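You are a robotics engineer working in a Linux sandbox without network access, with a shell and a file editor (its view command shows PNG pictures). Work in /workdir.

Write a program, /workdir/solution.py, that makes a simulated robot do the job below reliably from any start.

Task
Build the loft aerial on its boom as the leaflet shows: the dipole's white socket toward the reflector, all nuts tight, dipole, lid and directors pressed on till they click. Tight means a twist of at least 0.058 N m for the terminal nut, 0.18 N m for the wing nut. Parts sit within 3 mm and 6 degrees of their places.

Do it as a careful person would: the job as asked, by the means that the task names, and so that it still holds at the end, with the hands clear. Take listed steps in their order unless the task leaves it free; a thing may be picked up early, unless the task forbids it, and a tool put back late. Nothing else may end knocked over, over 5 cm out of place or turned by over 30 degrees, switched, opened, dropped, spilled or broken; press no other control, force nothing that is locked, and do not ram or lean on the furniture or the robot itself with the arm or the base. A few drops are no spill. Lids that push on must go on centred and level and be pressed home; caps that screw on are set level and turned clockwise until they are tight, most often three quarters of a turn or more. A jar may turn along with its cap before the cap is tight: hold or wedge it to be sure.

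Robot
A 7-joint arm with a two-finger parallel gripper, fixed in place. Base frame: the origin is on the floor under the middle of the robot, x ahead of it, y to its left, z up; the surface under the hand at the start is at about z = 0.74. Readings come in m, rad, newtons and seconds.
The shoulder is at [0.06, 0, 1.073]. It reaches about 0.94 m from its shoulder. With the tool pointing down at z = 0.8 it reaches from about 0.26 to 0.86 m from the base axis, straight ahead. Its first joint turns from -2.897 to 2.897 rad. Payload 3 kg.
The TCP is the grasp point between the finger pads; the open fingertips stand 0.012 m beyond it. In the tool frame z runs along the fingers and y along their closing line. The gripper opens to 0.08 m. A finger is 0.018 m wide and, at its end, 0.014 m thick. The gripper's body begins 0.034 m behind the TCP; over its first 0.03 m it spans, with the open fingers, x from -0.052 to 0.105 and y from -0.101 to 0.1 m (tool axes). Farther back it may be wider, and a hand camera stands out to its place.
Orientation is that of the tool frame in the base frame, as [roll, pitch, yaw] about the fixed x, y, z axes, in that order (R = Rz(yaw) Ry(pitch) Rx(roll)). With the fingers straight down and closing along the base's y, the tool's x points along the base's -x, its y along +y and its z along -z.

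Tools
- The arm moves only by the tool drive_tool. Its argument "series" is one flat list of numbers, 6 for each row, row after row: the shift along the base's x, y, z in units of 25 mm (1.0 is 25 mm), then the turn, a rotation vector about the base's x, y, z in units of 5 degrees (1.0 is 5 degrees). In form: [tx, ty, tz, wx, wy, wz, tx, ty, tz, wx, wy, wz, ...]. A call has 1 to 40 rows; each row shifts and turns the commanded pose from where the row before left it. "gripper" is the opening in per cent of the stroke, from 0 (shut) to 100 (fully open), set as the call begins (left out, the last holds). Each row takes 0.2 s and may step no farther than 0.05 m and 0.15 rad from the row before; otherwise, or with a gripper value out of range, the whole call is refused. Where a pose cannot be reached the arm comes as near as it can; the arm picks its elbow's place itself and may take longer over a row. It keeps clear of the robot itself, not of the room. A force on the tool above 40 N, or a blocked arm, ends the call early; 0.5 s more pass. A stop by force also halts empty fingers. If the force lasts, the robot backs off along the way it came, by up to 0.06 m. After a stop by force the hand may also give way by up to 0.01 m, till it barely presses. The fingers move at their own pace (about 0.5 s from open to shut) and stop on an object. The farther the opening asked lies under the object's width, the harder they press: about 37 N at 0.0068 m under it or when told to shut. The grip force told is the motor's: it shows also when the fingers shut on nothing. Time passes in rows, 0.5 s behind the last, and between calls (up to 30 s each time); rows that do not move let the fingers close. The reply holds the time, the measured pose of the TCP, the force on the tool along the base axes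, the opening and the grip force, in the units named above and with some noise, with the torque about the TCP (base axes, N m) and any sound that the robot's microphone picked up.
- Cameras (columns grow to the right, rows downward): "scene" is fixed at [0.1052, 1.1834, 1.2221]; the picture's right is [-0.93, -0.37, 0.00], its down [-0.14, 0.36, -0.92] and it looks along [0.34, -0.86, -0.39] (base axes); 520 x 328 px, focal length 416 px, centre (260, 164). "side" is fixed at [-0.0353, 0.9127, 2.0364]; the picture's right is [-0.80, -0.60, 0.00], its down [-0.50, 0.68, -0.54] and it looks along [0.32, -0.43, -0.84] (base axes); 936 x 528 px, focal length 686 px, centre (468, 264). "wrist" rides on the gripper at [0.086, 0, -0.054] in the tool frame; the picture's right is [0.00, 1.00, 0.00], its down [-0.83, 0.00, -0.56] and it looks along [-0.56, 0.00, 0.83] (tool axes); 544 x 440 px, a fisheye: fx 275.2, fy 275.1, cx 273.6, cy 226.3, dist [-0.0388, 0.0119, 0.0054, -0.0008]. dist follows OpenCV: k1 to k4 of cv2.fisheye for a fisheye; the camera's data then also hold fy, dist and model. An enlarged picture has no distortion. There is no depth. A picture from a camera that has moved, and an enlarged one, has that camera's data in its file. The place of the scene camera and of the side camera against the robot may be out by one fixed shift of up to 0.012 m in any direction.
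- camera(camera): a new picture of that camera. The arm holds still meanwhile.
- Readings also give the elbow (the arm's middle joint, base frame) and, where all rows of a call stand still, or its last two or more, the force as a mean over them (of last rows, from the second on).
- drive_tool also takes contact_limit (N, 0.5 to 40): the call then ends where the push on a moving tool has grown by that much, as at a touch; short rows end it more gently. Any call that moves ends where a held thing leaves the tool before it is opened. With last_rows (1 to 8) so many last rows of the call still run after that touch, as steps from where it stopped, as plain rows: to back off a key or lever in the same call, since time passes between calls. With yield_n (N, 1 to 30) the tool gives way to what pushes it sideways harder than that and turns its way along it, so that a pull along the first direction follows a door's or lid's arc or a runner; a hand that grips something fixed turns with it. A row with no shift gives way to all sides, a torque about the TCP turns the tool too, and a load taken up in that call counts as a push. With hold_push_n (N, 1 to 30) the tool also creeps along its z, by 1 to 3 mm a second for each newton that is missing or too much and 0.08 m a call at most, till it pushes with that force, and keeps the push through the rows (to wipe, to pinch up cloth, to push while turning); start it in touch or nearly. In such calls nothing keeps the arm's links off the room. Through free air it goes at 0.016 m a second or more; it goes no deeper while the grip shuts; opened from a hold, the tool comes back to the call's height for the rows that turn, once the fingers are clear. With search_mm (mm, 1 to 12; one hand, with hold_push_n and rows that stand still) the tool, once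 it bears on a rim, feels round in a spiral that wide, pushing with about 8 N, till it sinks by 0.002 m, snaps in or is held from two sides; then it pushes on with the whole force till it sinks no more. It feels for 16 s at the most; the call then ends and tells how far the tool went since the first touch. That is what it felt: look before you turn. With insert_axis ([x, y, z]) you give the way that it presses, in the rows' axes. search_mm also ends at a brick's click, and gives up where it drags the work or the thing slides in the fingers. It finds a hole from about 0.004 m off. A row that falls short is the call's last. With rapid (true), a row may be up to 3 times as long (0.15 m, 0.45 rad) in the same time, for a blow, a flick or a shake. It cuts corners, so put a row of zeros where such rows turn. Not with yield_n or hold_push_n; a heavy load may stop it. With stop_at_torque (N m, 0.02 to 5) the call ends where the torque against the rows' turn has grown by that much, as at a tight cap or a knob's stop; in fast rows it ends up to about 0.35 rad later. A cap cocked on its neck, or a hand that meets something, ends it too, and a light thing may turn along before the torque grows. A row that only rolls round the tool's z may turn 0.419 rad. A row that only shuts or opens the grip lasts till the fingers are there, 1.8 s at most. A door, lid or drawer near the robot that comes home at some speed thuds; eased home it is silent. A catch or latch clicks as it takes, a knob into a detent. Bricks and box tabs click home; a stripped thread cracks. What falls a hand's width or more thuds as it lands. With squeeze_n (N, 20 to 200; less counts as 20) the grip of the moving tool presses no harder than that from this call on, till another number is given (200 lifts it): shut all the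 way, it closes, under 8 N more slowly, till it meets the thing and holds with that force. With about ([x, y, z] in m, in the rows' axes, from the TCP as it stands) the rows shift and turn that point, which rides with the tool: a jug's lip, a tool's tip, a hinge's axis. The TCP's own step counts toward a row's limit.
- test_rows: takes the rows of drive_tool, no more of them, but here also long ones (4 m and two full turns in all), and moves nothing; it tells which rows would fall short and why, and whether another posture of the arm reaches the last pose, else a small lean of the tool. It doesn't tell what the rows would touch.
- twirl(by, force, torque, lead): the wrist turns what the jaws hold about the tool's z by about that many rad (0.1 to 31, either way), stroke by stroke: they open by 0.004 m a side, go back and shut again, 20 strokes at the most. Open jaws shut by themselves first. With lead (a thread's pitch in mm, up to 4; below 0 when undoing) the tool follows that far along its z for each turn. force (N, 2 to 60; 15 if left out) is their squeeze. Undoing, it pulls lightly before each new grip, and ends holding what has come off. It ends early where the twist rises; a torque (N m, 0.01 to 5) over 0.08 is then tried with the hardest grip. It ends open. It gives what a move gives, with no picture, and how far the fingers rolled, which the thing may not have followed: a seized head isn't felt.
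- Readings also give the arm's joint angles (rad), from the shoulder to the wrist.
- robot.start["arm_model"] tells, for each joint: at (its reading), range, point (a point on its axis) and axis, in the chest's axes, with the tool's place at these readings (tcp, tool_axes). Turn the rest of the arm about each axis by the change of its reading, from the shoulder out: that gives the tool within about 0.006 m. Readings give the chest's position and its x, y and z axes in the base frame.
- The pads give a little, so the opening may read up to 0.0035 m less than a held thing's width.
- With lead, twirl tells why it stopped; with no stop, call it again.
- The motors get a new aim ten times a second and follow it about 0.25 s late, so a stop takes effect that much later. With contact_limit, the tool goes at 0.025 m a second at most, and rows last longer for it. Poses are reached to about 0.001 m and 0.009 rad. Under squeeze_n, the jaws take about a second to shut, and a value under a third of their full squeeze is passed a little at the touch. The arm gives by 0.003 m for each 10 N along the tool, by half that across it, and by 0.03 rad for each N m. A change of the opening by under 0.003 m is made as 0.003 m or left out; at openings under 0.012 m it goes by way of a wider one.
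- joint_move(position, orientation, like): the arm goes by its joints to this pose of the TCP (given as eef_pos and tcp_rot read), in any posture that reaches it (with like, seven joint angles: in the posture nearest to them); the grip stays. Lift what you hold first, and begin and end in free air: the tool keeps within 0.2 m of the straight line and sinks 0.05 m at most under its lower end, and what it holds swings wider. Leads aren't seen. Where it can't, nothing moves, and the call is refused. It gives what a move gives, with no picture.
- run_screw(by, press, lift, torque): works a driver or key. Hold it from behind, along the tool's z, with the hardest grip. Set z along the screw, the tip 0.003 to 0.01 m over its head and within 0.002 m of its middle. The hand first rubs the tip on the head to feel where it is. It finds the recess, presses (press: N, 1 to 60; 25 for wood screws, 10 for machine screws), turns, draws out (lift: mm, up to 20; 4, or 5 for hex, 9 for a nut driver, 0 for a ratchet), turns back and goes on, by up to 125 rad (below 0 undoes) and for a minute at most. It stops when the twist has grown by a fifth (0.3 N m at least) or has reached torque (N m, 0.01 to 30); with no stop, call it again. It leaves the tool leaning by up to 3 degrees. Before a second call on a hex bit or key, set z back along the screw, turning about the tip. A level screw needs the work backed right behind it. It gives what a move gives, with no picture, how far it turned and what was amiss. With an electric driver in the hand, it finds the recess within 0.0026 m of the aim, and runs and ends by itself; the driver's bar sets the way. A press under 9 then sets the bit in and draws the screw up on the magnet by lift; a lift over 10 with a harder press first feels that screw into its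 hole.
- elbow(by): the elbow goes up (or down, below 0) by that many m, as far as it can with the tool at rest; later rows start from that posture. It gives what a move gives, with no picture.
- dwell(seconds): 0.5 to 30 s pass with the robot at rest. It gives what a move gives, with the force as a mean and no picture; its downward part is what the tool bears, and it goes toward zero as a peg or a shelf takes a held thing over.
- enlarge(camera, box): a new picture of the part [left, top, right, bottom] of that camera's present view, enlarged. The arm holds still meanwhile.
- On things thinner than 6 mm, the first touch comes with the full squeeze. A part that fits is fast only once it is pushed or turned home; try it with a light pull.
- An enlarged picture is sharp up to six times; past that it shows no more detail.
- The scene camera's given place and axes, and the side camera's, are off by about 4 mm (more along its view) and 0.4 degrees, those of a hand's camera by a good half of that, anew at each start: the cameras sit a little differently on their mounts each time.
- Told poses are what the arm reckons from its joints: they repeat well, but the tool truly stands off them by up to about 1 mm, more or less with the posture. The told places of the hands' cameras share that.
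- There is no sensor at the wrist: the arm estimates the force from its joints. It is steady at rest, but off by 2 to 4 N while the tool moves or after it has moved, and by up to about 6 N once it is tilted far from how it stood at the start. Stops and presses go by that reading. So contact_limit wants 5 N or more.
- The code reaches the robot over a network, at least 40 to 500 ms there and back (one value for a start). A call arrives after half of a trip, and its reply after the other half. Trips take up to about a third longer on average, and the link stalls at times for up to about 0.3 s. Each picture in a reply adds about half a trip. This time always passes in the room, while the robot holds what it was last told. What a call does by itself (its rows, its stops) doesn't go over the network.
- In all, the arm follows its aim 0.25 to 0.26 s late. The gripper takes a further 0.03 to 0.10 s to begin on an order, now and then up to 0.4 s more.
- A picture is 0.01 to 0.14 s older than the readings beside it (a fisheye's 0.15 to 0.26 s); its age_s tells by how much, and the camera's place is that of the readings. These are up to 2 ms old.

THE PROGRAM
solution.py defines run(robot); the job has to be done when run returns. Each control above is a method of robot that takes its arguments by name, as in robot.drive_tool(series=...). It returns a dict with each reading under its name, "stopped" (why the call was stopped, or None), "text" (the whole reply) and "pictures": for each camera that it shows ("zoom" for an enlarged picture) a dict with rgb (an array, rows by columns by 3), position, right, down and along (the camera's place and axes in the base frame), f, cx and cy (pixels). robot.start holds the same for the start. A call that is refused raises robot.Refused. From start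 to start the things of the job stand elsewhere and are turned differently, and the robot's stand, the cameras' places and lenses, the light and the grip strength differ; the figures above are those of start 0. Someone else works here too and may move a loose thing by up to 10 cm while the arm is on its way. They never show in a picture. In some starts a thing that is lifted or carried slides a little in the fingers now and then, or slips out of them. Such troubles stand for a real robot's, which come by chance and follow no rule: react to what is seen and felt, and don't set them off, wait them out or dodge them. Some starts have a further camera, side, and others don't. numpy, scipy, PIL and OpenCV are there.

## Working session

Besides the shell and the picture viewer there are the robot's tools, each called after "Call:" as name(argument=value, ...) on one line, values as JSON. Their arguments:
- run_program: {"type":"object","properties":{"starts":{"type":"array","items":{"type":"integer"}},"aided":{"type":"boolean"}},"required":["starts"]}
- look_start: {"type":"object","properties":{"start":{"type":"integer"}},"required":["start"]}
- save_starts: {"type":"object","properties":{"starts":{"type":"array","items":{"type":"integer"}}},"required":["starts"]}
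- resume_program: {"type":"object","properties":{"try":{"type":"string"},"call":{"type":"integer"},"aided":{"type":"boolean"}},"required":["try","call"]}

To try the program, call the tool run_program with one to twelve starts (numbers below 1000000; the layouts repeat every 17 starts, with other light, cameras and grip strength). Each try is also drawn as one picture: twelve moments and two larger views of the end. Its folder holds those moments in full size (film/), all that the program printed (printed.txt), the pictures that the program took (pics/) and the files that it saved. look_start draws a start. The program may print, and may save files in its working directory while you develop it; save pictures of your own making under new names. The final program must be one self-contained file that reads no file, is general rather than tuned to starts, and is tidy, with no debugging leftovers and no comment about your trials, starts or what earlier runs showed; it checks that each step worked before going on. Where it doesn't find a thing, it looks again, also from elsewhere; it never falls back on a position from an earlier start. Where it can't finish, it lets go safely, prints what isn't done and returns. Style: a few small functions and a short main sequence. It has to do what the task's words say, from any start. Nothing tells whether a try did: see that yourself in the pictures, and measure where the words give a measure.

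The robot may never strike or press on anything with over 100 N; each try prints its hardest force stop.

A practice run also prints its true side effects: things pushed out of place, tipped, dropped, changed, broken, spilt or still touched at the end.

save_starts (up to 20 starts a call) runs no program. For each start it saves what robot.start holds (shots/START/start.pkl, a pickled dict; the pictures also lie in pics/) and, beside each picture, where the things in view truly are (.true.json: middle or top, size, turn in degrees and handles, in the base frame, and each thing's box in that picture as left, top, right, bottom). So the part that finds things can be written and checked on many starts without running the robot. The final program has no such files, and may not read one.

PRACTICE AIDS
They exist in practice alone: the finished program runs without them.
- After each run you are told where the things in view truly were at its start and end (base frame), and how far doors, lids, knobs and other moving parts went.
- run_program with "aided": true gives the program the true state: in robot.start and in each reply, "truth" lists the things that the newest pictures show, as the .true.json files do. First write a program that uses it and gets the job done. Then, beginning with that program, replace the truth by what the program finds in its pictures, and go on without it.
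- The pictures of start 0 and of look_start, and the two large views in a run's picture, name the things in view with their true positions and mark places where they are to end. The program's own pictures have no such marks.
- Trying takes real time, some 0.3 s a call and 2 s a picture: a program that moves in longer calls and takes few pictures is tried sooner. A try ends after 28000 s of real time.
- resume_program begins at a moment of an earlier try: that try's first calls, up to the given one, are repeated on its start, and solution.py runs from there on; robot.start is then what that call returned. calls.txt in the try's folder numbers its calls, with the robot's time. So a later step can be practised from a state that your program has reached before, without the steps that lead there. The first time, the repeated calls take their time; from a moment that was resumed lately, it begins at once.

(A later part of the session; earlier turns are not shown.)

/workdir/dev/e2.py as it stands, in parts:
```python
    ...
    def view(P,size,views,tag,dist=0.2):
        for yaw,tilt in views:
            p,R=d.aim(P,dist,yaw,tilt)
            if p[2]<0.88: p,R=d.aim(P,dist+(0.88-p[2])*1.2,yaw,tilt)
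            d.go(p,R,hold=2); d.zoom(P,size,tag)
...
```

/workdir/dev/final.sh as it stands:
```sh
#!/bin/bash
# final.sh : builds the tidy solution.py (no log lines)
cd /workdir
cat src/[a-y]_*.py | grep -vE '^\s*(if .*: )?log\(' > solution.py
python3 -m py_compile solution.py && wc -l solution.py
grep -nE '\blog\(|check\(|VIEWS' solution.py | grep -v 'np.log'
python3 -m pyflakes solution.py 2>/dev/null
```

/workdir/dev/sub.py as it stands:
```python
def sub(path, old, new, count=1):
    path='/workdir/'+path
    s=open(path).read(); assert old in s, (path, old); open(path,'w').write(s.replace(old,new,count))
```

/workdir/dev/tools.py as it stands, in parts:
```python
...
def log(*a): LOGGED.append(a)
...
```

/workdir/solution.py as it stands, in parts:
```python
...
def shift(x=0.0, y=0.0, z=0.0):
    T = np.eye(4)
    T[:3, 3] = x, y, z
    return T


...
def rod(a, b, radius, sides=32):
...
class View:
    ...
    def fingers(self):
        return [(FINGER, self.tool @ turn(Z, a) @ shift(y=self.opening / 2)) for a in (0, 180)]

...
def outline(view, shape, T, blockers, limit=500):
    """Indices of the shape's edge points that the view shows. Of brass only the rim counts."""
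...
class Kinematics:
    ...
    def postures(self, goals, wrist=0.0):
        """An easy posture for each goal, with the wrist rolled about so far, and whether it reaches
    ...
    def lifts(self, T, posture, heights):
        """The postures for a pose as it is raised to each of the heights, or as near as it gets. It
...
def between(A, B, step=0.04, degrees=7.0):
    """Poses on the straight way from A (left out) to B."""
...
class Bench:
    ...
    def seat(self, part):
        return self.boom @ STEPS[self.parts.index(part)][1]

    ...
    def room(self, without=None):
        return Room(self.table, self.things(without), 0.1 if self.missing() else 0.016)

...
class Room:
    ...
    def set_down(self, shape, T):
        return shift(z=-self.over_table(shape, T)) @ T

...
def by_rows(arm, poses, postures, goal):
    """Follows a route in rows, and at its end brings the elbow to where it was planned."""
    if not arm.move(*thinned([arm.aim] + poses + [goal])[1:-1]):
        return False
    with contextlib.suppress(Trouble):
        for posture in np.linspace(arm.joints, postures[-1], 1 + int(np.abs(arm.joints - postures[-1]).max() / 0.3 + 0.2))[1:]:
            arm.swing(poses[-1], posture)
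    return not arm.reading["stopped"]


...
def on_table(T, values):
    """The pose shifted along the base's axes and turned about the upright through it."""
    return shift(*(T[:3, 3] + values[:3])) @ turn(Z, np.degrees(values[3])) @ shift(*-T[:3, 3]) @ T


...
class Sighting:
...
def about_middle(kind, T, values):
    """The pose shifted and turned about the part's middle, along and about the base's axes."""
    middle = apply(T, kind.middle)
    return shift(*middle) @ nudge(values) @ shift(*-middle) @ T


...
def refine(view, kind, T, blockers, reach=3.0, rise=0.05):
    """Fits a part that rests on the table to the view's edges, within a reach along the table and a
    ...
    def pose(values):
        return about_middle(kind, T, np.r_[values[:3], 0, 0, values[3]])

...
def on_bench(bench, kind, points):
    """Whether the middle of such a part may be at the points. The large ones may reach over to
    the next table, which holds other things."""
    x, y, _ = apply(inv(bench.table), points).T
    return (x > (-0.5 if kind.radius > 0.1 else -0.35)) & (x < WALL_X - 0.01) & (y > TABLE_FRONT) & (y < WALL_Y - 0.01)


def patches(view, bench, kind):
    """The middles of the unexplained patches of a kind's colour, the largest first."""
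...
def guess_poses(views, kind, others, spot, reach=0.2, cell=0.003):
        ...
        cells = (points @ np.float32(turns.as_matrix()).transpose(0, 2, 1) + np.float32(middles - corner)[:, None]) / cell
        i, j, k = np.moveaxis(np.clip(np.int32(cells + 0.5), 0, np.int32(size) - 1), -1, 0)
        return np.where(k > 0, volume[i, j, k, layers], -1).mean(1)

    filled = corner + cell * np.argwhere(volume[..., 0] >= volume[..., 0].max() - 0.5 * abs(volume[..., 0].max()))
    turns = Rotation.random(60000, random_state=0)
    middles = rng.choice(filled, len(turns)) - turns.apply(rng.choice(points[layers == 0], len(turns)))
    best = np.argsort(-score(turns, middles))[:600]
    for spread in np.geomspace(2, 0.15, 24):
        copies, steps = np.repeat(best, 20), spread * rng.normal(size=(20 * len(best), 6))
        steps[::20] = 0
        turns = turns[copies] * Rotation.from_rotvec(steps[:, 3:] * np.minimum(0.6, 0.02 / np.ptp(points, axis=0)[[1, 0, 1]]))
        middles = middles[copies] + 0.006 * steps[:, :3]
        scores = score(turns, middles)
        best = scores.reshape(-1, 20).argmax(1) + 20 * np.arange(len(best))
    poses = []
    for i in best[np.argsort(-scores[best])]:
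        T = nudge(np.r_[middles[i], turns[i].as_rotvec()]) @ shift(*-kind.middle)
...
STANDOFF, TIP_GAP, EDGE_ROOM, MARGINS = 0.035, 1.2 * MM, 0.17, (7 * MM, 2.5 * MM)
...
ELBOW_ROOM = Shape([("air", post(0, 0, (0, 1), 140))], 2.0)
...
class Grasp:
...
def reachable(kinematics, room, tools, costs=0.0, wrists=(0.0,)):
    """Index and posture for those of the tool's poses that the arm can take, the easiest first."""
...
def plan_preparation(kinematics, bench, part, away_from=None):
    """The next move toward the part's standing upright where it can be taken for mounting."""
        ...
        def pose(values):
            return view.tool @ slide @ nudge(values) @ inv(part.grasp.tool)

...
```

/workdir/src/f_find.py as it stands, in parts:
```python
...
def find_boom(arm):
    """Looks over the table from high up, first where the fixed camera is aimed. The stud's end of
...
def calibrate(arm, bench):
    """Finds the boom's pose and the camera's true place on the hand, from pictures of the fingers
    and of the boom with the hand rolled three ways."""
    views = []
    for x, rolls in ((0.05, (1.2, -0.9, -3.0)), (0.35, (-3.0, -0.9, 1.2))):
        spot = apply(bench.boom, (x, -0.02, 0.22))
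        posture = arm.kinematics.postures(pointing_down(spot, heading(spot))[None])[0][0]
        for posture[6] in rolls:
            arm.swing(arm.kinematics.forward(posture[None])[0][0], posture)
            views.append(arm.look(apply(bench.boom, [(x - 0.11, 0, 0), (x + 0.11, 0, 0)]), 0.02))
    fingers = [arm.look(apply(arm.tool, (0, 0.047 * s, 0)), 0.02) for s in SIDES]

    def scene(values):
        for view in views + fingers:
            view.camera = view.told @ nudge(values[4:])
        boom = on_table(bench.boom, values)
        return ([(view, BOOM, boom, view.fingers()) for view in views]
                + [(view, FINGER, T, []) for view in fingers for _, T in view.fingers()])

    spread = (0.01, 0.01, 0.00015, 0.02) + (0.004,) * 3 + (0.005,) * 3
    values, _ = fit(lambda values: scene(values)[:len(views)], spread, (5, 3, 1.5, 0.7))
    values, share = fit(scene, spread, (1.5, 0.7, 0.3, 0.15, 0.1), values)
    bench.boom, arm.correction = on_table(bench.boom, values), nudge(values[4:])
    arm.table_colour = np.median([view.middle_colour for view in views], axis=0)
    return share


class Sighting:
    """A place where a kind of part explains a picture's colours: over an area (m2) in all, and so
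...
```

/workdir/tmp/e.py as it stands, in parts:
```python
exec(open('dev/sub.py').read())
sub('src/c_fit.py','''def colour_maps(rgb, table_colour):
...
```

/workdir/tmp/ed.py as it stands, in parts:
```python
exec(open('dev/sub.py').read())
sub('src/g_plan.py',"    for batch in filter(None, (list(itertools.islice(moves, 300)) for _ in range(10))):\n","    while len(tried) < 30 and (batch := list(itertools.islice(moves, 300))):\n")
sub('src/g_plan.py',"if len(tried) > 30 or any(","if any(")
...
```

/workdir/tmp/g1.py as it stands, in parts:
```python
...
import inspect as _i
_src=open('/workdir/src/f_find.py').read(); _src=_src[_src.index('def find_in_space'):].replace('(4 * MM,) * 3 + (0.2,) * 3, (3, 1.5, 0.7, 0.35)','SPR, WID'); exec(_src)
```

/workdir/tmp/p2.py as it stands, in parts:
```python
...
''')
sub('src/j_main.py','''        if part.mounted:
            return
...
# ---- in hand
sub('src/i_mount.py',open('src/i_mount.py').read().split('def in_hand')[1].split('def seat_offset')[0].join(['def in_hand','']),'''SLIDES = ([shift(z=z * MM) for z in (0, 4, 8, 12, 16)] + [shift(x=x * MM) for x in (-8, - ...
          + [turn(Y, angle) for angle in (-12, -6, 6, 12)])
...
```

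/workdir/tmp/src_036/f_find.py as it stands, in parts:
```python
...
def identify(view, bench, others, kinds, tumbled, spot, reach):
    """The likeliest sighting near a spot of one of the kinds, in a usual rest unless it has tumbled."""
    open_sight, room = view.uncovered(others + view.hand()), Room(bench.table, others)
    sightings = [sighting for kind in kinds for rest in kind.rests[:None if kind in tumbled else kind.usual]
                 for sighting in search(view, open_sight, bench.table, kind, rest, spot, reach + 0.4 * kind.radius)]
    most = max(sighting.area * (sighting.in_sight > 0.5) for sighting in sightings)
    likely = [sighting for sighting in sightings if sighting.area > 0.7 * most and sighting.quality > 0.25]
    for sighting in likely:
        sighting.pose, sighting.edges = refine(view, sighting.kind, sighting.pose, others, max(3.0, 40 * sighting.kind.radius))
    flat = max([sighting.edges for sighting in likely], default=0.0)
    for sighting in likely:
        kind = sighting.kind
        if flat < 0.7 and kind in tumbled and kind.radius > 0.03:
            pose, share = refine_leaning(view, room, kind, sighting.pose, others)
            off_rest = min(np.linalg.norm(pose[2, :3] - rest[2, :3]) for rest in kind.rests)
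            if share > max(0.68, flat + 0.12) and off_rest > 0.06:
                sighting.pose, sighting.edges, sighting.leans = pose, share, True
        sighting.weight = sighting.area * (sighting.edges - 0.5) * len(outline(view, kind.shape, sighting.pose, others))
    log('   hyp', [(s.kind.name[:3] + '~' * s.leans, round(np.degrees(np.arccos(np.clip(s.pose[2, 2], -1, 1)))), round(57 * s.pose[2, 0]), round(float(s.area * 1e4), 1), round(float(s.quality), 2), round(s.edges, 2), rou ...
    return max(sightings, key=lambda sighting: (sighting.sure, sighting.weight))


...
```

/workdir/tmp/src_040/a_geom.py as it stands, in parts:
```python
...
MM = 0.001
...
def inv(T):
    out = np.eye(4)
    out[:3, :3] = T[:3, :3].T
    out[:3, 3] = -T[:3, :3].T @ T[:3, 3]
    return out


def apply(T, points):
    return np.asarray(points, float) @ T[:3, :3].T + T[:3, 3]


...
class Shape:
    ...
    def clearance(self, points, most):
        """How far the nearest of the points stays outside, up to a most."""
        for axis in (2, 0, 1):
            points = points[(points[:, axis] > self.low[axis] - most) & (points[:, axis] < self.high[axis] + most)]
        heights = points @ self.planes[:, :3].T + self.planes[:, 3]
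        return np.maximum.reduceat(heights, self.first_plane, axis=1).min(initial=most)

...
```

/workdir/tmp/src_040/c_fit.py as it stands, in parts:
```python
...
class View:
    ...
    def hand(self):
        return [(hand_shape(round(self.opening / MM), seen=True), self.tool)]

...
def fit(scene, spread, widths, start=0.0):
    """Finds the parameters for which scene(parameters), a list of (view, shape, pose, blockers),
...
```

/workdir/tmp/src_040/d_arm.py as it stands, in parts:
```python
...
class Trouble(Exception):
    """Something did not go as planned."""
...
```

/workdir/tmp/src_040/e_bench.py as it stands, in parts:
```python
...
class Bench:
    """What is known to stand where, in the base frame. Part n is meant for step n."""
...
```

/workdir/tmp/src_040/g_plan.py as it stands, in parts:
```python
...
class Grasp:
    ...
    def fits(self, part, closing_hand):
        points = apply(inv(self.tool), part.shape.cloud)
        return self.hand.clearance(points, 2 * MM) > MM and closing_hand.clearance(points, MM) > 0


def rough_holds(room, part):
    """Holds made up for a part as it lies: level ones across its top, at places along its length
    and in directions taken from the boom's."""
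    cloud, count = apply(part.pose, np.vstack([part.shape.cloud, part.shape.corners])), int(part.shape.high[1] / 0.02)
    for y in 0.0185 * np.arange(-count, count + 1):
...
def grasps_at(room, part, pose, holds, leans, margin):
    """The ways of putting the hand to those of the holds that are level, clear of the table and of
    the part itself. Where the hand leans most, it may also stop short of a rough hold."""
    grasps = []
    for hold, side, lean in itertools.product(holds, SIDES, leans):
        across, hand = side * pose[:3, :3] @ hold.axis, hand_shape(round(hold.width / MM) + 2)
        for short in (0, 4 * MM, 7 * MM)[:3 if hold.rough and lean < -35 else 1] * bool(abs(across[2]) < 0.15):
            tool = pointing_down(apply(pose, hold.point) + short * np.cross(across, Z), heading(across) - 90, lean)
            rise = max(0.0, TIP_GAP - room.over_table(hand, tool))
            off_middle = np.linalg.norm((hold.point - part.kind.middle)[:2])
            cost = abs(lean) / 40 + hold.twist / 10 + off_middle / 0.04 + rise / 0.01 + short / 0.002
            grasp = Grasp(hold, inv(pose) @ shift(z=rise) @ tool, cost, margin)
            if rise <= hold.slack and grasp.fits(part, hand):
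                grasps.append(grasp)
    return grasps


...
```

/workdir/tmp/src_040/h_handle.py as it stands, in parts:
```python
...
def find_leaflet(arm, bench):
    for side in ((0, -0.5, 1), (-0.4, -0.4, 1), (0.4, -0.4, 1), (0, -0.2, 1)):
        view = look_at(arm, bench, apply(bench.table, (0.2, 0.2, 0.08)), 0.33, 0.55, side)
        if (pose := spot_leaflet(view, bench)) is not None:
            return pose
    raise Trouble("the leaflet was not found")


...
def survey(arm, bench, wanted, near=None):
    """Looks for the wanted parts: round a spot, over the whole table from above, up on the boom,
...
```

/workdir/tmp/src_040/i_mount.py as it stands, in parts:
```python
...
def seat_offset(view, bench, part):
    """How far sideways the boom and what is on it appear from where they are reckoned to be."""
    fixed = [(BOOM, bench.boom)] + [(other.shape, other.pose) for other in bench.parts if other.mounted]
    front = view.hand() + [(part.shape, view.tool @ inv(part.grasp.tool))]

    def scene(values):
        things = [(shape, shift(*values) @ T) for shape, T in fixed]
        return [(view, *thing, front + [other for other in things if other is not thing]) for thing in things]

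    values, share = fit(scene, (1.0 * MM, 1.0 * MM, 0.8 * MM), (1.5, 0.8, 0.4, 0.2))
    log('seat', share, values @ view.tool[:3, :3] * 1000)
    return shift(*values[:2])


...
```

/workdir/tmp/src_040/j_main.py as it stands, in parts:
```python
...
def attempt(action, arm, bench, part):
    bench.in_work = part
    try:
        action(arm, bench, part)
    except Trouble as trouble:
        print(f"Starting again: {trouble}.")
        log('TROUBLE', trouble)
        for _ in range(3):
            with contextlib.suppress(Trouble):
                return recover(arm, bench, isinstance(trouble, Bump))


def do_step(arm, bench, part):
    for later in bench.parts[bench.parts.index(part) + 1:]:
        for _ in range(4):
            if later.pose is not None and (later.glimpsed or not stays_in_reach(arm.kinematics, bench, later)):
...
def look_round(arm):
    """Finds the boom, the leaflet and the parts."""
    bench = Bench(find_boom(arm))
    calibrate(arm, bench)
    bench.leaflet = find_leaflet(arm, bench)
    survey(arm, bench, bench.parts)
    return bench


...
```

```bash
cd /workdir && cat > tmp/ed41.py <<'EOF'
exec(open('dev/sub.py').read())
sub('src/g_plan.py', '''        return self.hand.clearance(points, 2 * MM) > MM and closing_hand.clearance(points, MM) > 0
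''', '''        return self.hand.clearance(points, 2 * MM) > MM and closing_hand.clearance(points, MM) > 0

    def bites(self, part):
        """Whether something of the part lies well between the pads."""
        x, _, z = apply(inv(self.tool), np.vstack([part.shape.cloud, part.shape.points])).T
        return ((np.abs(x) < 5 * MM) & (z < 4.5 * MM) & (z > -0.02)).any()
''')
sub('src/g_plan.py', '''            if rise <= hold.slack and grasp.fits(part, hand):
''', '''            if rise <= hold.slack and grasp.fits(part, hand) and (not hold.rough or grasp.bites(part)):
''')
sub('src/i_mount.py', '''    values, share = fit(scene, (1.0 * MM, 1.0 * MM, 0.8 * MM), (1.5, 0.8, 0.4, 0.2))
    log('seat', share, values @ view.tool[:3, :3] * 1000)
''', '''    values, _ = fit(scene, (1.0 * MM, 1.0 * MM, 0.8 * MM), (1.5, 0.8, 0.4, 0.2))
    log('seat', _, values @ view.tool[:3, :3] * 1000)
''')
sub('src/f_find.py', '''    and of the boom with the hand rolled three ways."""''', '''    and of the boom with the hand rolled three ways. Tells whether the pictures bear them out."""''')
sub('src/f_find.py', '''    return share


class Sighting''', '''    return share > 0.6


class Sighting''')
sub('src/j_main.py', '''    bench = Bench(find_boom(arm))
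    calibrate(arm, bench)
    bench.leaflet = find_leaflet(arm, bench)
    survey(arm, bench, bench.parts)
    return bench
''', '''    for _ in range(3):
        bench = Bench(find_boom(arm))
        if calibrate(arm, bench):
            bench.leaflet = find_leaflet(arm, bench)
            survey(arm, bench, bench.parts)
            return bench
    raise Trouble("the boom could not be measured")
''')
EOF
python3 tmp/ed41.py
(OMP_NUM_THREADS=1 timeout 570 python3 dev/t_plan.py "range(0,17,2)" v > tmp/p_a.txt 2>&1 &
OMP_NUM_THREADS=1 timeout 570 python3 dev/t_plan.py "range(1,17,2)" v > tmp/p_b.txt 2>&1 ; wait); cat tmp/p_a.txt tmp/p_b.txt | sort -n | cut -c1-420
```

```text
0 True 18 13 early:win1(-25>28 h1 tight) early:dip2(-30>-30 h2 side59) early:ter4(0>0 h7 tight) early:ter5(-18>-18 rough tw20) early:lid6(-30>-30 h1) early:red7(-18>-18 h9 side30) early:yel10(32>32 h5) early:blu13(-50>-50 h13) ref0(16>16 h1) ter4(0>0 h6) ter4(-48>34 h6) ter5(16>16 h6) ter5(34>-48 h6) red7(34>-52 h2) red8(34>-52 h2) yel10(34>-52 h2) blu11(-40>-40 h3) blu13(-52>34 h2)
1 True 13 9 early:dip2(-18>-18 h0 tight) early:mat3(-18>-18 h0) early:lid6(0>0 rough tw44) early:red8(0>0 h7 side29) early:blu13(34>-52 h2 tight) ref0(16>16 h0) win1(34>-49 h1) ter4(-52>34 h6) ter5(34>-48 h6) red8(34>-52 h2) yel9(-48>34 h2 tight) yel10(34>-52 h2 tight) blu11(-52>34 h2)
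2 True 16 13 early:mat3(0>0 h1) early:ter4(-48>34 h6 side18) early:ter5(-18>-18 h7) early:lid6(0>0 h0) early:yel10(0>0 h15 side29) early:blu13(-40>-40 rough tight tw36) ref0(16>16 h0) win1(34>-49 h1) ter5(30>-48 h6 tight) red7(0>0 h4) red7(-48>34 h2) red8(0>0 h5) red8(34>-52 h2) yel10(34>-52 h2) blu12(34>-52 h2) blu13(34>-52 h2)
3 True 19 16 early:mat3(0>0 h0) early:ter5(-18>-18 h6) early:lid6(0>0 h0) early:yel10(-52>34 h2 side19 tight) early:blu13(34>-52 h2) ref0(16>16 h1) win1(0>0 h4) win1(-48>35 h1) dip2(0>0 h1) ter4(0>0 h7) ter4(30>-48 h6) ter5(-52>34 h6) red7(34>-52 h2) red8(0>0 h7) red8(34>-52 h2) yel9(34>-52 h2) blu11(34>-52 h2) blu12(0>0 h13) blu12(34>-52 h2)
4 True 16 12 early:win1(0>-50 h1) early:dip2(0>0 h0) early:ter5(-30>-30 rough side12 tight tw21) early:blu13(0>0 h7 side29) mat3(16>16 h0) ter4(34>-48 h6 tight) ter5(30>-48 h6) lid6(16>16 h1) red7(0>0 h5) red7(34>-52 h2) yel9(34>-52 h2) yel10(-18>-18 h4) yel10(34>-52 h2) blu11(34>-52 h2) blu12(-18>-18 h14) blu13(-52>34 h2)
5 True 15 14 early:win1(0>0 h4) early:dip2(0>0 h0) early:mat3(-18>-18 rough tw20) early:ter5(-40>-40 h7 side16) early:blu13(-52>34 h2 tight) win1(34>-50 h1) ter4(34>-48 h6 tight) ter5(-52>34 h6) lid6(-18>-18 h1 side7) red7(0>0 h4) red7(34>-52 h2) red8(0>0 h4) red8(-52>34 h2) blu11(34>-52 h2) blu12(34>-52 h2)
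6 True 16 13 early:dip2(0>0 h0) early:ter5(-30>-30 h6) early:red8(34>-52 h2) ref0(16>16 h1) win1(16>16 h3) win1(34>-49 h1) ter4(0>0 h6) ter4(-52>34 h6) ter5(30>-48 h6) lid6(0>0 h3) red7(34>-52 h2) yel9(-52>34 h2) yel10(34>-52 h2) blu12(34>-52 h2) blu13(16>16 h2) blu13(34>-52 h2)
7 True 19 28 early:dip2(-18>-18 h0 side7) early:mat3(-18>-18 h1 tight) early:lid6(-30>-30 rough side12 tw33) early:blu13(-18>-18 rough side99 tight tw20) win1(30>-52 h1) ter4(0>0 h7) ter4(34>-48 h6) ter5(0>0 h6) ter5(-52>34 h6) red7(34>-52 h2) red8(0>0 h2) red8(34>-52 h2) yel9(0>0 h4) yel9(34>-52 h2) yel10(-52>34 h2) blu11(0>0 h4) blu11(-48>34 h2) blu12(34>-52 h2) blu13(-52>34 h2)
8 True 19 12 early:win1(34>-49 h1) early:mat3(16>16 h1) early:ter4(-18>-18 h7) early:ter5(30>-48 h6) early:lid6(0>0 h1) early:yel10(-40>-40 h2 side16) ref0(16>16 h0) ter4(34>-48 h6) red7(34>-52 h2) red8(16>16 h9) red8(34>-52 h2) yel9(-52>34 h2) yel10(34>-52 h2) blu11(0>0 h5) blu11(-48>34 h2) blu12(-30>-30 h5) blu12(34>-52 h2) blu13(-30>-30 h13) blu13(34>-52 h2)
9 True 15 10 early:dip2(16>16 h0) early:mat3(-18>-18 h0 tight) early:ter4(34>-48 h6 tight) early:ter5(16>16 h7 side6) early:lid6(-50>-50 h0) early:yel10(-18>-18 h11 side29 tight) early:blu13(-18>-18 h5 tight) win1(34>-49 h1) ter5(34>-48 h6) red7(34>-52 h2) red8(34>-52 h2) yel10(34>-52 h2) blu12(16>16 h7) blu12(34>-52 h2) blu13(34>-52 h2)
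10 True 14 14 early:win1(-18>-18 rough tw46) early:dip2(-18>-18 h0 side7) early:ter4(34>-48 h6) early:ter5(-40>-40 rough tw5) early:lid6(0>0 h0) ref0(-18>-18 h0) win1(0>-51 h1) ter5(34>-48 h6) red7(34>-52 h2) yel9(34>-52 h2) blu12(-18>-18 h4) blu12(-52>34 h2) blu13(0>0 h9) blu13(34>-52 h2)
11 True 18 12 early:win1(-30>-30 h4) early:dip2(16>16 h2 side59 tight) early:ter4(-30>-30 h7) early:ter5(-18>-18 rough tw26) early:red7(-30>-30 h15) win1(0>0 h3 tight) win1(-48>34 h1) ter4(30>-48 h6) ter5(30>-48 h6) lid6(0>0 h1) red7(-52>34 h2) yel10(0>0 h4) yel10(34>-52 h2) blu11(34>-52 h2) blu12(0>0 h4) blu12(34>-52 h2) blu13(0>0 h11) blu13(34>-52 h2)
12 True 15 10 early:win1(-40>-40 rough side16 tw51) early:lid6(16>16 h0) win1(34>-48 h1) mat3(-50>-50 h0 side19) ter4(34>-48 h6 tight) ter5(0>0 h6) ter5(34>-48 h6) red7(34>-52 h2) red8(0>0 h4) red8(34>-52 h2) yel10(0>0 h9) yel10(34>-52 h2) blu11(34>-52 h2) blu13(0>0 h9) blu13(34>-52 h2)
13 True 19 23 early:dip2(-18>-18 h4 side7 tight) early:mat3(-18>-18 h0) early:ter5(-18>-18 h7) early:lid6(0>0 h1) early:red7(-48>34 h2) early:red8(-30>-30 h17 tight) early:blu13(16>16 h2 tight) ref0(32>32 h3) win1(0>0 h3) win1(30>-49 h1) early:blu13(0>0 h9) ter4(0>0 h6) ter4(34>-48 h6) ter5(34>-48 h6) red8(34>-52 h2) yel9(34>-52 h2) yel10(34>-52 h2) blu12(34>-52 h2) blu13(34>-52 h2)
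14 True 17 9 early:win1(-30>-30 h4 side12 tight) early:ter5(-18>-18 h6 tight) early:blu13(-18>-18 h2) ref0(16>16 h0) win1(34>-48 h1) ter4(16>16 h6) ter4(34>-48 h6) ter5(34>-48 h6) lid6(-30>-30 h0) red7(0>0 h5) red7(-52>34 h2) red8(34>-52 h2) yel9(34>-52 h2) yel10(-48>34 h2 tight) blu11(34>-52 h2) blu12(34>-52 h2) blu13(34>-52 h2)
15 True 16 10 early:dip2(-18>-18 h2) early:lid6(-50>-50 rough side29 tw45) early:blu13(-30>-30 h5) ref0(32>32 h1) win1(0>-50 h1) mat3(0>0 h1) ter4(0>0 h6) ter4(-48>34 h6) ter5(0>0 h6) ter5(34>-48 h6) red8(-48>34 h2) yel9(34>-52 h2) yel10(34>-52 h2) blu11(16>16 h2) blu11(34>-52 h2) blu13(34>-52 h2)
16 True 19 12 early:mat3(-30>-30 rough tight tw23) early:ter4(32>32 h6 side30) early:ter5(-30>-30 h7) early:lid6(0>0 h2) early:blu11(34>-52 h2) early:blu12(0>0 h2) early:blu13(-18>-18 h13 side29) ref0(16>16 h0) win1(30>-51 h1) ter4(30>-48 h6) ter5(0>0 h7) ter5(34>-48 h6) red8(34>-52 h2) yel9(0>0 h5) yel9(34>-52 h2) yel10(16>16 h2) yel10(34>-52 h2) blu12(-52>34 h2) blu13(-52>34 h2)
```

```bash
cd /workdir && bash dev/final.sh; awk 'length > 120 {print length": "$0}' solution.py
```

```text
1972 solution.py
135:         solids += [("tube", rod((0, 11 * s, 10.8), joint, 4, sides=8)), (colour, rod(joint, (0, s * length / 2, 10.8), 4.5, sides=12))]
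124:     holds += [Hold((0, y * s, 10.8), axis, 8, slack=10) for y in (25, 42, length / 2 - 6) for s in SIDES for axis in (X, Z)]
130:         return self.fixtures() + [(part.shape, part.pose) for part in self.parts if part is not without and part.pose is not None]
123:         spots = np.stack([tools[:, :3] @ (0, 0, -0.19, 1), tools[:, :3] @ (0, 0, -0.255, 1), wrist, wrist + 0.075 * across,
121:         for first, last in zip(kinematics.lifts(arm.aim, arm.joints, heights), kinematics.lifts(goal, posture, heights)):
127:         for posture in np.linspace(arm.joints, postures[-1], 1 + int(np.abs(arm.joints - postures[-1]).max() / 0.3 + 0.2))[1:]:
130:             values, _ = fit(lambda at: [(view, BOOM, on_table(boom, at), view.fingers())], (0.01, 0.01, 1e-5, 0.02), (8, 4, 2, 1))
125:         return max((attempt(yaw + step) for yaw in yaws[:3] for step in (0, -5, -2.5, 2.5, 5)), key=lambda found: found.area)
127:         sighting.pose, sighting.edges = refine(view, sighting.kind, sighting.pose, others, max(3.0, 40 * sighting.kind.radius))
125:             spots = [spot for spot in patches(view, bench, kinds[-1]) if all(np.linalg.norm(spot - t) > 0.01 for t in tried)]
122:             if found.sure and found.kind in missing and on_bench(bench, found.kind, apply(found.pose, found.kind.middle)):
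122:         cells = (points @ np.float32(turns.as_matrix()).transpose(0, 2, 1) + np.float32(middles - corner)[:, None]) / cell
126:         turns = turns[copies] * Rotation.from_rotvec(steps[:, 3:] * np.minimum(0.6, 0.02 / np.ptp(points, axis=0)[[1, 0, 1]]))
131:         values, share = fit(lambda at: [(view, kind.shape, about_middle(kind, guess, at), view.hand() + others) for view in views],
124:         if (weight > most and abs(min(over_table, from_things)) < 5 * MM and on_bench(bench, kind, apply(pose, kind.middle))
121:                 spans.append((np.ptp(slab[:, 0]), inv(part.pose) @ frame @ shift(*(slab.min(0) + slab.max(0)) / 2 * MM)))
128:         poses = between(way[0], way[1], 0.005) + between(way[1], way[2], 0.005) + between(way[2], shift(z=0.13) @ way[2], 0.012)
124:         for i, posture in sorted(reachable(kinematics, room, seats @ grasp.tool), key=lambda found: abs(found[1][6] + 1.3)):
126:             tipped = room.set_down(part.shape, about_middle(part.kind, pose, np.r_[0, 0, 0, axis * np.radians(angle - tilt)]))
131:             if tool[2, 2] < -0.5 and rise <= new.hold.slack and lowest > 0.8 * TIP_GAP and new.fits(part, new.hand) and falls_free:
123:         return lambda spots: cv2.remap(grid, np.float32((spots[..., :2] - (xs[0], ys[0])) / cell), None, cv2.INTER_NEAREST)
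127:     spot_costs = (np.maximum(0, 0.12 - from_tall_things(spots[None])[0]) / 0.025 + np.linalg.norm(points - near, axis=1) / 0.25
134:         if gaps[other] < ELBOW_ROOM.high[0] and (plan := plan_preparation(kinematics, bench, other, None if other is part else part)):
124:         values, share = fit(lambda at: [(view, part.shape, pose(at), view.hand() + blockers)], spread, (1.5, 0.8, 0.4, 0.2))
135:         pose, share = max((refine(view, part.kind, part.pose, others, reach, 1.5) for reach in (2.0, 4.5)), key=lambda found: found[1])
123:             travel(arm, bench.room(part), part.source.laden[-1], part.source.posture, [(part.shape, inv(part.grasp.tool))])
121:             arm.move(shift(z=2 * MM) @ arm.aim, shift(*2 * MM * Z - along_boom * seat[:3, 0]) @ arm.aim, contact_limit=6)
131:     values, share = fit(lambda at: [(view, part.shape, about_middle(kind, part.pose, at), blockers)], spread, (1.5, 0.8, 0.4, 0.3))
```

```bash
cd /workdir && cp solution.py tmp/before_wrap.py && cat > tmp/ed42.py <<'EOF'
import glob
src={f:open(f).read() for f in glob.glob('src/*.py')}
def rep(old,new):
    fs=[f for f in src if old in src[f]]
    assert len(fs)==1 and src[fs[0]].count(old)==1,(old,fs)
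    src[fs[0]]=src[fs[0]].replace(old,new)
def brk(before,after,indent):
    rep(before+' '+after,before+'\n'+' '*indent+after)
brk('joint, 4, sides=8)),','(colour, rod(joint',19)
brk('10.8), axis, 8, slack=10)','for y in (25, 42',14)
brk('[(part.shape, part.pose) for part in self.parts','if part is not without and part.pose is not None]',34)
rep('''(0, 0, -0.255, 1), wrist, wrist + 0.075 * across,
                          wrist + 0.055 * across - 0.11 * along, wrist - 0.22 * along, joints[:, 3]], 1)''','''(0, 0, -0.255, 1), joints[:, 3],
                          wrist, wrist + 0.075 * across, wrist + 0.055 * across - 0.11 * along, wrist - 0.22 * along], 1)''') if False else None
rep('''tools[:, :3] @ (0, 0, -0.255, 1), wrist, wrist + 0.075 * across,
                          wrist + 0.055 * across - 0.11 * along, wrist - 0.22 * along, joints[:, 3]], 1)''','''tools[:, :3] @ (0, 0, -0.255, 1),
                          wrist, wrist + 0.075 * across, wrist + 0.055 * across - 0.11 * along,
                          wrist - 0.22 * along, joints[:, 3]], 1)''')
brk('zip(kinematics.lifts(arm.aim, arm.joints, heights),','kinematics.lifts(goal, posture, heights)):',31)
rep('''    with contextlib.suppress(Trouble):
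        for posture in np.linspace(arm.joints, postures[-1], 1 + int(np.abs(arm.joints - postures[-1]).max() / 0.3 + 0.2))[1:]:''',
'''    swings = int(np.abs(arm.joints - postures[-1]).max() / 0.3 + 0.2)
    with contextlib.suppress(Trouble):
        for posture in np.linspace(arm.joints, postures[-1], 1 + swings)[1:]:''')
brk('on_table(boom, at), view.fingers())],','(0.01, 0.01, 1e-5, 0.02)',28)
brk('for step in (0, -5, -2.5, 2.5, 5)),','key=lambda found: found.area)',19)
rep('''        sighting.pose, sighting.edges = refine(view, sighting.kind, sighting.pose, others, max(3.0, 40 * sighting.kind.radius))
        seen_edges = len(outline(view, sighting.kind.shape, sighting.pose, others))''','''        kind = sighting.kind
        sighting.pose, sighting.edges = refine(view, kind, sighting.pose, others, max(3.0, 40 * kind.radius))
        seen_edges = len(outline(view, kind.shape, sighting.pose, others))''')
brk('for spot in patches(view, bench, kinds[-1])','if all(np.linalg.norm(spot - t)',21)
rep('''            if found.sure and found.kind in missing and on_bench(bench, found.kind, apply(found.pose, found.kind.middle)):''',
'''            middle = apply(found.pose, found.kind.middle)
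            if found.sure and found.kind in missing and on_bench(bench, found.kind, middle):''')
rep('''        cells = (points @ np.float32(turns.as_matrix()).transpose(0, 2, 1) + np.float32(middles - corner)[:, None]) / cell''',
'''        turned = points @ np.float32(turns.as_matrix()).transpose(0, 2, 1)
        cells = (turned + np.float32(middles - corner)[:, None]) / cell''')
rep('''    for spread in np.geomspace(2, 0.15, 24):
''','''    turn_steps = np.minimum(0.6, 0.02 / np.ptp(points, axis=0)[[1, 0, 1]])
    for spread in np.geomspace(2, 0.15, 24):
''')
rep('steps[:, 3:] * np.minimum(0.6, 0.02 / np.ptp(points, axis=0)[[1, 0, 1]]))','steps[:, 3:] * turn_steps)')
brk('about_middle(kind, guess, at), view.hand() + others)','for view in views],',40)
rep(''' < 5 * MM and on_bench(bench, kind, apply(pose, kind.middle))
''',''' < 5 * MM
                and on_bench(bench, kind, apply(pose, kind.middle))
''')
rep('''                spans.append((np.ptp(slab[:, 0]), inv(part.pose) @ frame @ shift(*(slab.min(0) + slab.max(0)) / 2 * MM)))''',
'''                middle = (slab.min(0) + slab.max(0)) / 2 * MM
                spans.append((np.ptp(slab[:, 0]), inv(part.pose) @ frame @ shift(*middle)))''')
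rep('''between(way[1], way[2], 0.005) + between(way[2], shift(z=0.13) @ way[2], 0.012)''','''between(way[1], way[2], 0.005)
        poses += between(way[2], shift(z=0.13) @ way[2], 0.012)''')
rep('''        for i, posture in sorted(reachable(kinematics, room, seats @ grasp.tool), key=lambda found: abs(found[1][6] + 1.3)):''',
'''        in_reach = reachable(kinematics, room, seats @ grasp.tool)
        for i, posture in sorted(in_reach, key=lambda found: abs(found[1][6] + 1.3)):''')
rep('''            tipped = room.set_down(part.shape, about_middle(part.kind, pose, np.r_[0, 0, 0, axis * np.radians(angle - tilt)]))''',
'''            turned = about_middle(part.kind, pose, np.r_[0, 0, 0, axis * np.radians(angle - tilt)])
            tipped = room.set_down(part.shape, turned)''')
rep('''            if tool[2, 2] < -0.5 and rise <= new.hold.slack and lowest > 0.8 * TIP_GAP and new.fits(part, new.hand) and falls_free:''',
'''            if (tool[2, 2] < -0.5 and rise <= new.hold.slack and lowest > 0.8 * TIP_GAP
                    and new.fits(part, new.hand) and falls_free):''')
brk('np.float32((spots[..., :2] - (xs[0], ys[0])) / cell),','None, cv2.INTER_NEAREST)',39)
brk('from_tall_things(spots[None])[0]) / 0.025','+ np.linalg.norm(points - near',18)
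rep('''        if gaps[other] < ELBOW_ROOM.high[0] and (plan := plan_preparation(kinematics, bench, other, None if other is part else part)):''',
'''        away_from = None if other is part else part
        if gaps[other] < ELBOW_ROOM.high[0] and (plan := plan_preparation(kinematics, bench, other, away_from)):''')
brk('pose(at), view.hand() + blockers)],','spread, (1.5, 0.8, 0.4, 0.2))',28)
brk('for reach in (2.0, 4.5)),','key=lambda found: found[1])',26)
brk('part.source.laden[-1], part.source.posture,','[(part.shape, inv(part.grasp.tool))])',19)
brk('along_boom * seat[:3, 0]) @ arm.aim,','contact_limit=6)',21)
brk('about_middle(kind, part.pose, at), blockers)],','spread, (1.5, 0.8, 0.4, 0.3))',24)
for f,s in src.items(): open(f,'w').write(s)
EOF
python3 tmp/ed42.py && bash dev/final.sh && awk 'length > 120' solution.py | wc -l && diff tmp/before_wrap.py solution.py | grep '^>' ; python3 -m pyflakes --version; OMP_NUM_THREADS=1 python3 dev/t_plan.py "[7]"
```

```text
2000 solution.py
7 True 19 26 
python3.13: No module named pyflakes
```

```bash
cd /workdir && awk 'length > 120' solution.py | wc -l; diff tmp/before_wrap.py solution.py | grep '^>'; cp -r src tmp/src_041
```

```text
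0
>         solids += [("tube", rod((0, 11 * s, 10.8), joint, 4, sides=8)),
>                    (colour, rod(joint, (0, s * length / 2, 10.8), 4.5, sides=12))]
>     holds += [Hold((0, y * s, 10.8), axis, 8, slack=10)
>               for y in (25, 42, length / 2 - 6) for s in SIDES for axis in (X, Z)]
>         return self.fixtures() + [(part.shape, part.pose) for part in self.parts
>                                   if part is not without and part.pose is not None]
>         spots = np.stack([tools[:, :3] @ (0, 0, -0.19, 1), tools[:, :3] @ (0, 0, -0.255, 1),
>                           wrist, wrist + 0.075 * across, wrist + 0.055 * across - 0.11 * along,
>                           wrist - 0.22 * along, joints[:, 3]], 1)
>         for first, last in zip(kinematics.lifts(arm.aim, arm.joints, heights),
>                                kinematics.lifts(goal, posture, heights)):
>     swings = int(np.abs(arm.joints - postures[-1]).max() / 0.3 + 0.2)
>         for posture in np.linspace(arm.joints, postures[-1], 1 + swings)[1:]:
>             values, _ = fit(lambda at: [(view, BOOM, on_table(boom, at), view.fingers())],
>                             (0.01, 0.01, 1e-5, 0.02), (8, 4, 2, 1))
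>         return max((attempt(yaw + step) for yaw in yaws[:3] for step in (0, -5, -2.5, 2.5, 5)),
>                    key=lambda found: found.area)
>         kind = sighting.kind
>         sighting.pose, sighting.edges = refine(view, kind, sighting.pose, others, max(3.0, 40 * kind.radius))
>         seen_edges = len(outline(view, kind.shape, sighting.pose, others))
>             spots = [spot for spot in patches(view, bench, kinds[-1])
>                      if all(np.linalg.norm(spot - t) > 0.01 for t in tried)]
>             middle = apply(found.pose, found.kind.middle)
>             if found.sure and found.kind in missing and on_bench(bench, found.kind, middle):
>         turned = points @ np.float32(turns.as_matrix()).transpose(0, 2, 1)
>         cells = (turned + np.float32(middles - corner)[:, None]) / cell
>     turn_steps = np.minimum(0.6, 0.02 / np.ptp(points, axis=0)[[1, 0, 1]])
>         turns = turns[copies] * Rotation.from_rotvec(steps[:, 3:] * turn_steps)
>         values, share = fit(lambda at: [(view, kind.shape, about_middle(kind, guess, at), view.hand() + others)
>                                         for view in views],
>         if (weight > most and abs(min(over_table, from_things)) < 5 * MM
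>                 and on_bench(bench, kind, apply(pose, kind.middle))
>                 middle = (slab.min(0) + slab.max(0)) / 2 * MM
>                 spans.append((np.ptp(slab[:, 0]), inv(part.pose) @ frame @ shift(*middle)))
>         poses = between(way[0], way[1], 0.005) + between(way[1], way[2], 0.005)
>         poses += between(way[2], shift(z=0.13) @ way[2], 0.012)
>         in_reach = reachable(kinematics, room, seats @ grasp.tool)
>         for i, posture in sorted(in_reach, key=lambda found: abs(found[1][6] + 1.3)):
>             turned = about_middle(part.kind, pose, np.r_[0, 0, 0, axis * np.radians(angle - tilt)])
>             tipped = room.set_down(part.shape, turned)
>             if (tool[2, 2] < -0.5 and rise <= new.hold.slack and lowest > 0.8 * TIP_GAP
>                     and new.fits(part, new.hand) and falls_free):
>         return lambda spots: cv2.remap(grid, np.float32((spots[..., :2] - (xs[0], ys[0])) / cell),
>                                        None, cv2.INTER_NEAREST)
>     spot_costs = (np.maximum(0, 0.12 - from_tall_things(spots[None])[0]) / 0.025
>                   + np.linalg.norm(points - near, axis=1) / 0.25
>         away_from = None if other is part else part
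>         if gaps[other] < ELBOW_ROOM.high[0] and (plan := plan_preparation(kinematics, bench, other, away_from)):
>         values, share = fit(lambda at: [(view, part.shape, pose(at), view.hand() + blockers)],
>                             spread, (1.5, 0.8, 0.4, 0.2))
>         pose, share = max((refine(view, part.kind, part.pose, others, reach, 1.5) for reach in (2.0, 4.5)),
>                           key=lambda found: found[1])
>             travel(arm, bench.room(part), part.source.laden[-1], part.source.posture,
>                    [(part.shape, inv(part.grasp.tool))])
>             arm.move(shift(z=2 * MM) @ arm.aim, shift(*2 * MM * Z - along_boom * seat[:3, 0]) @ arm.aim,
>                      contact_limit=6)
>     values, share = fit(lambda at: [(view, part.shape, about_middle(kind, part.pose, at), blockers)],
>                         spread, (1.5, 0.8, 0.4, 0.3))
```

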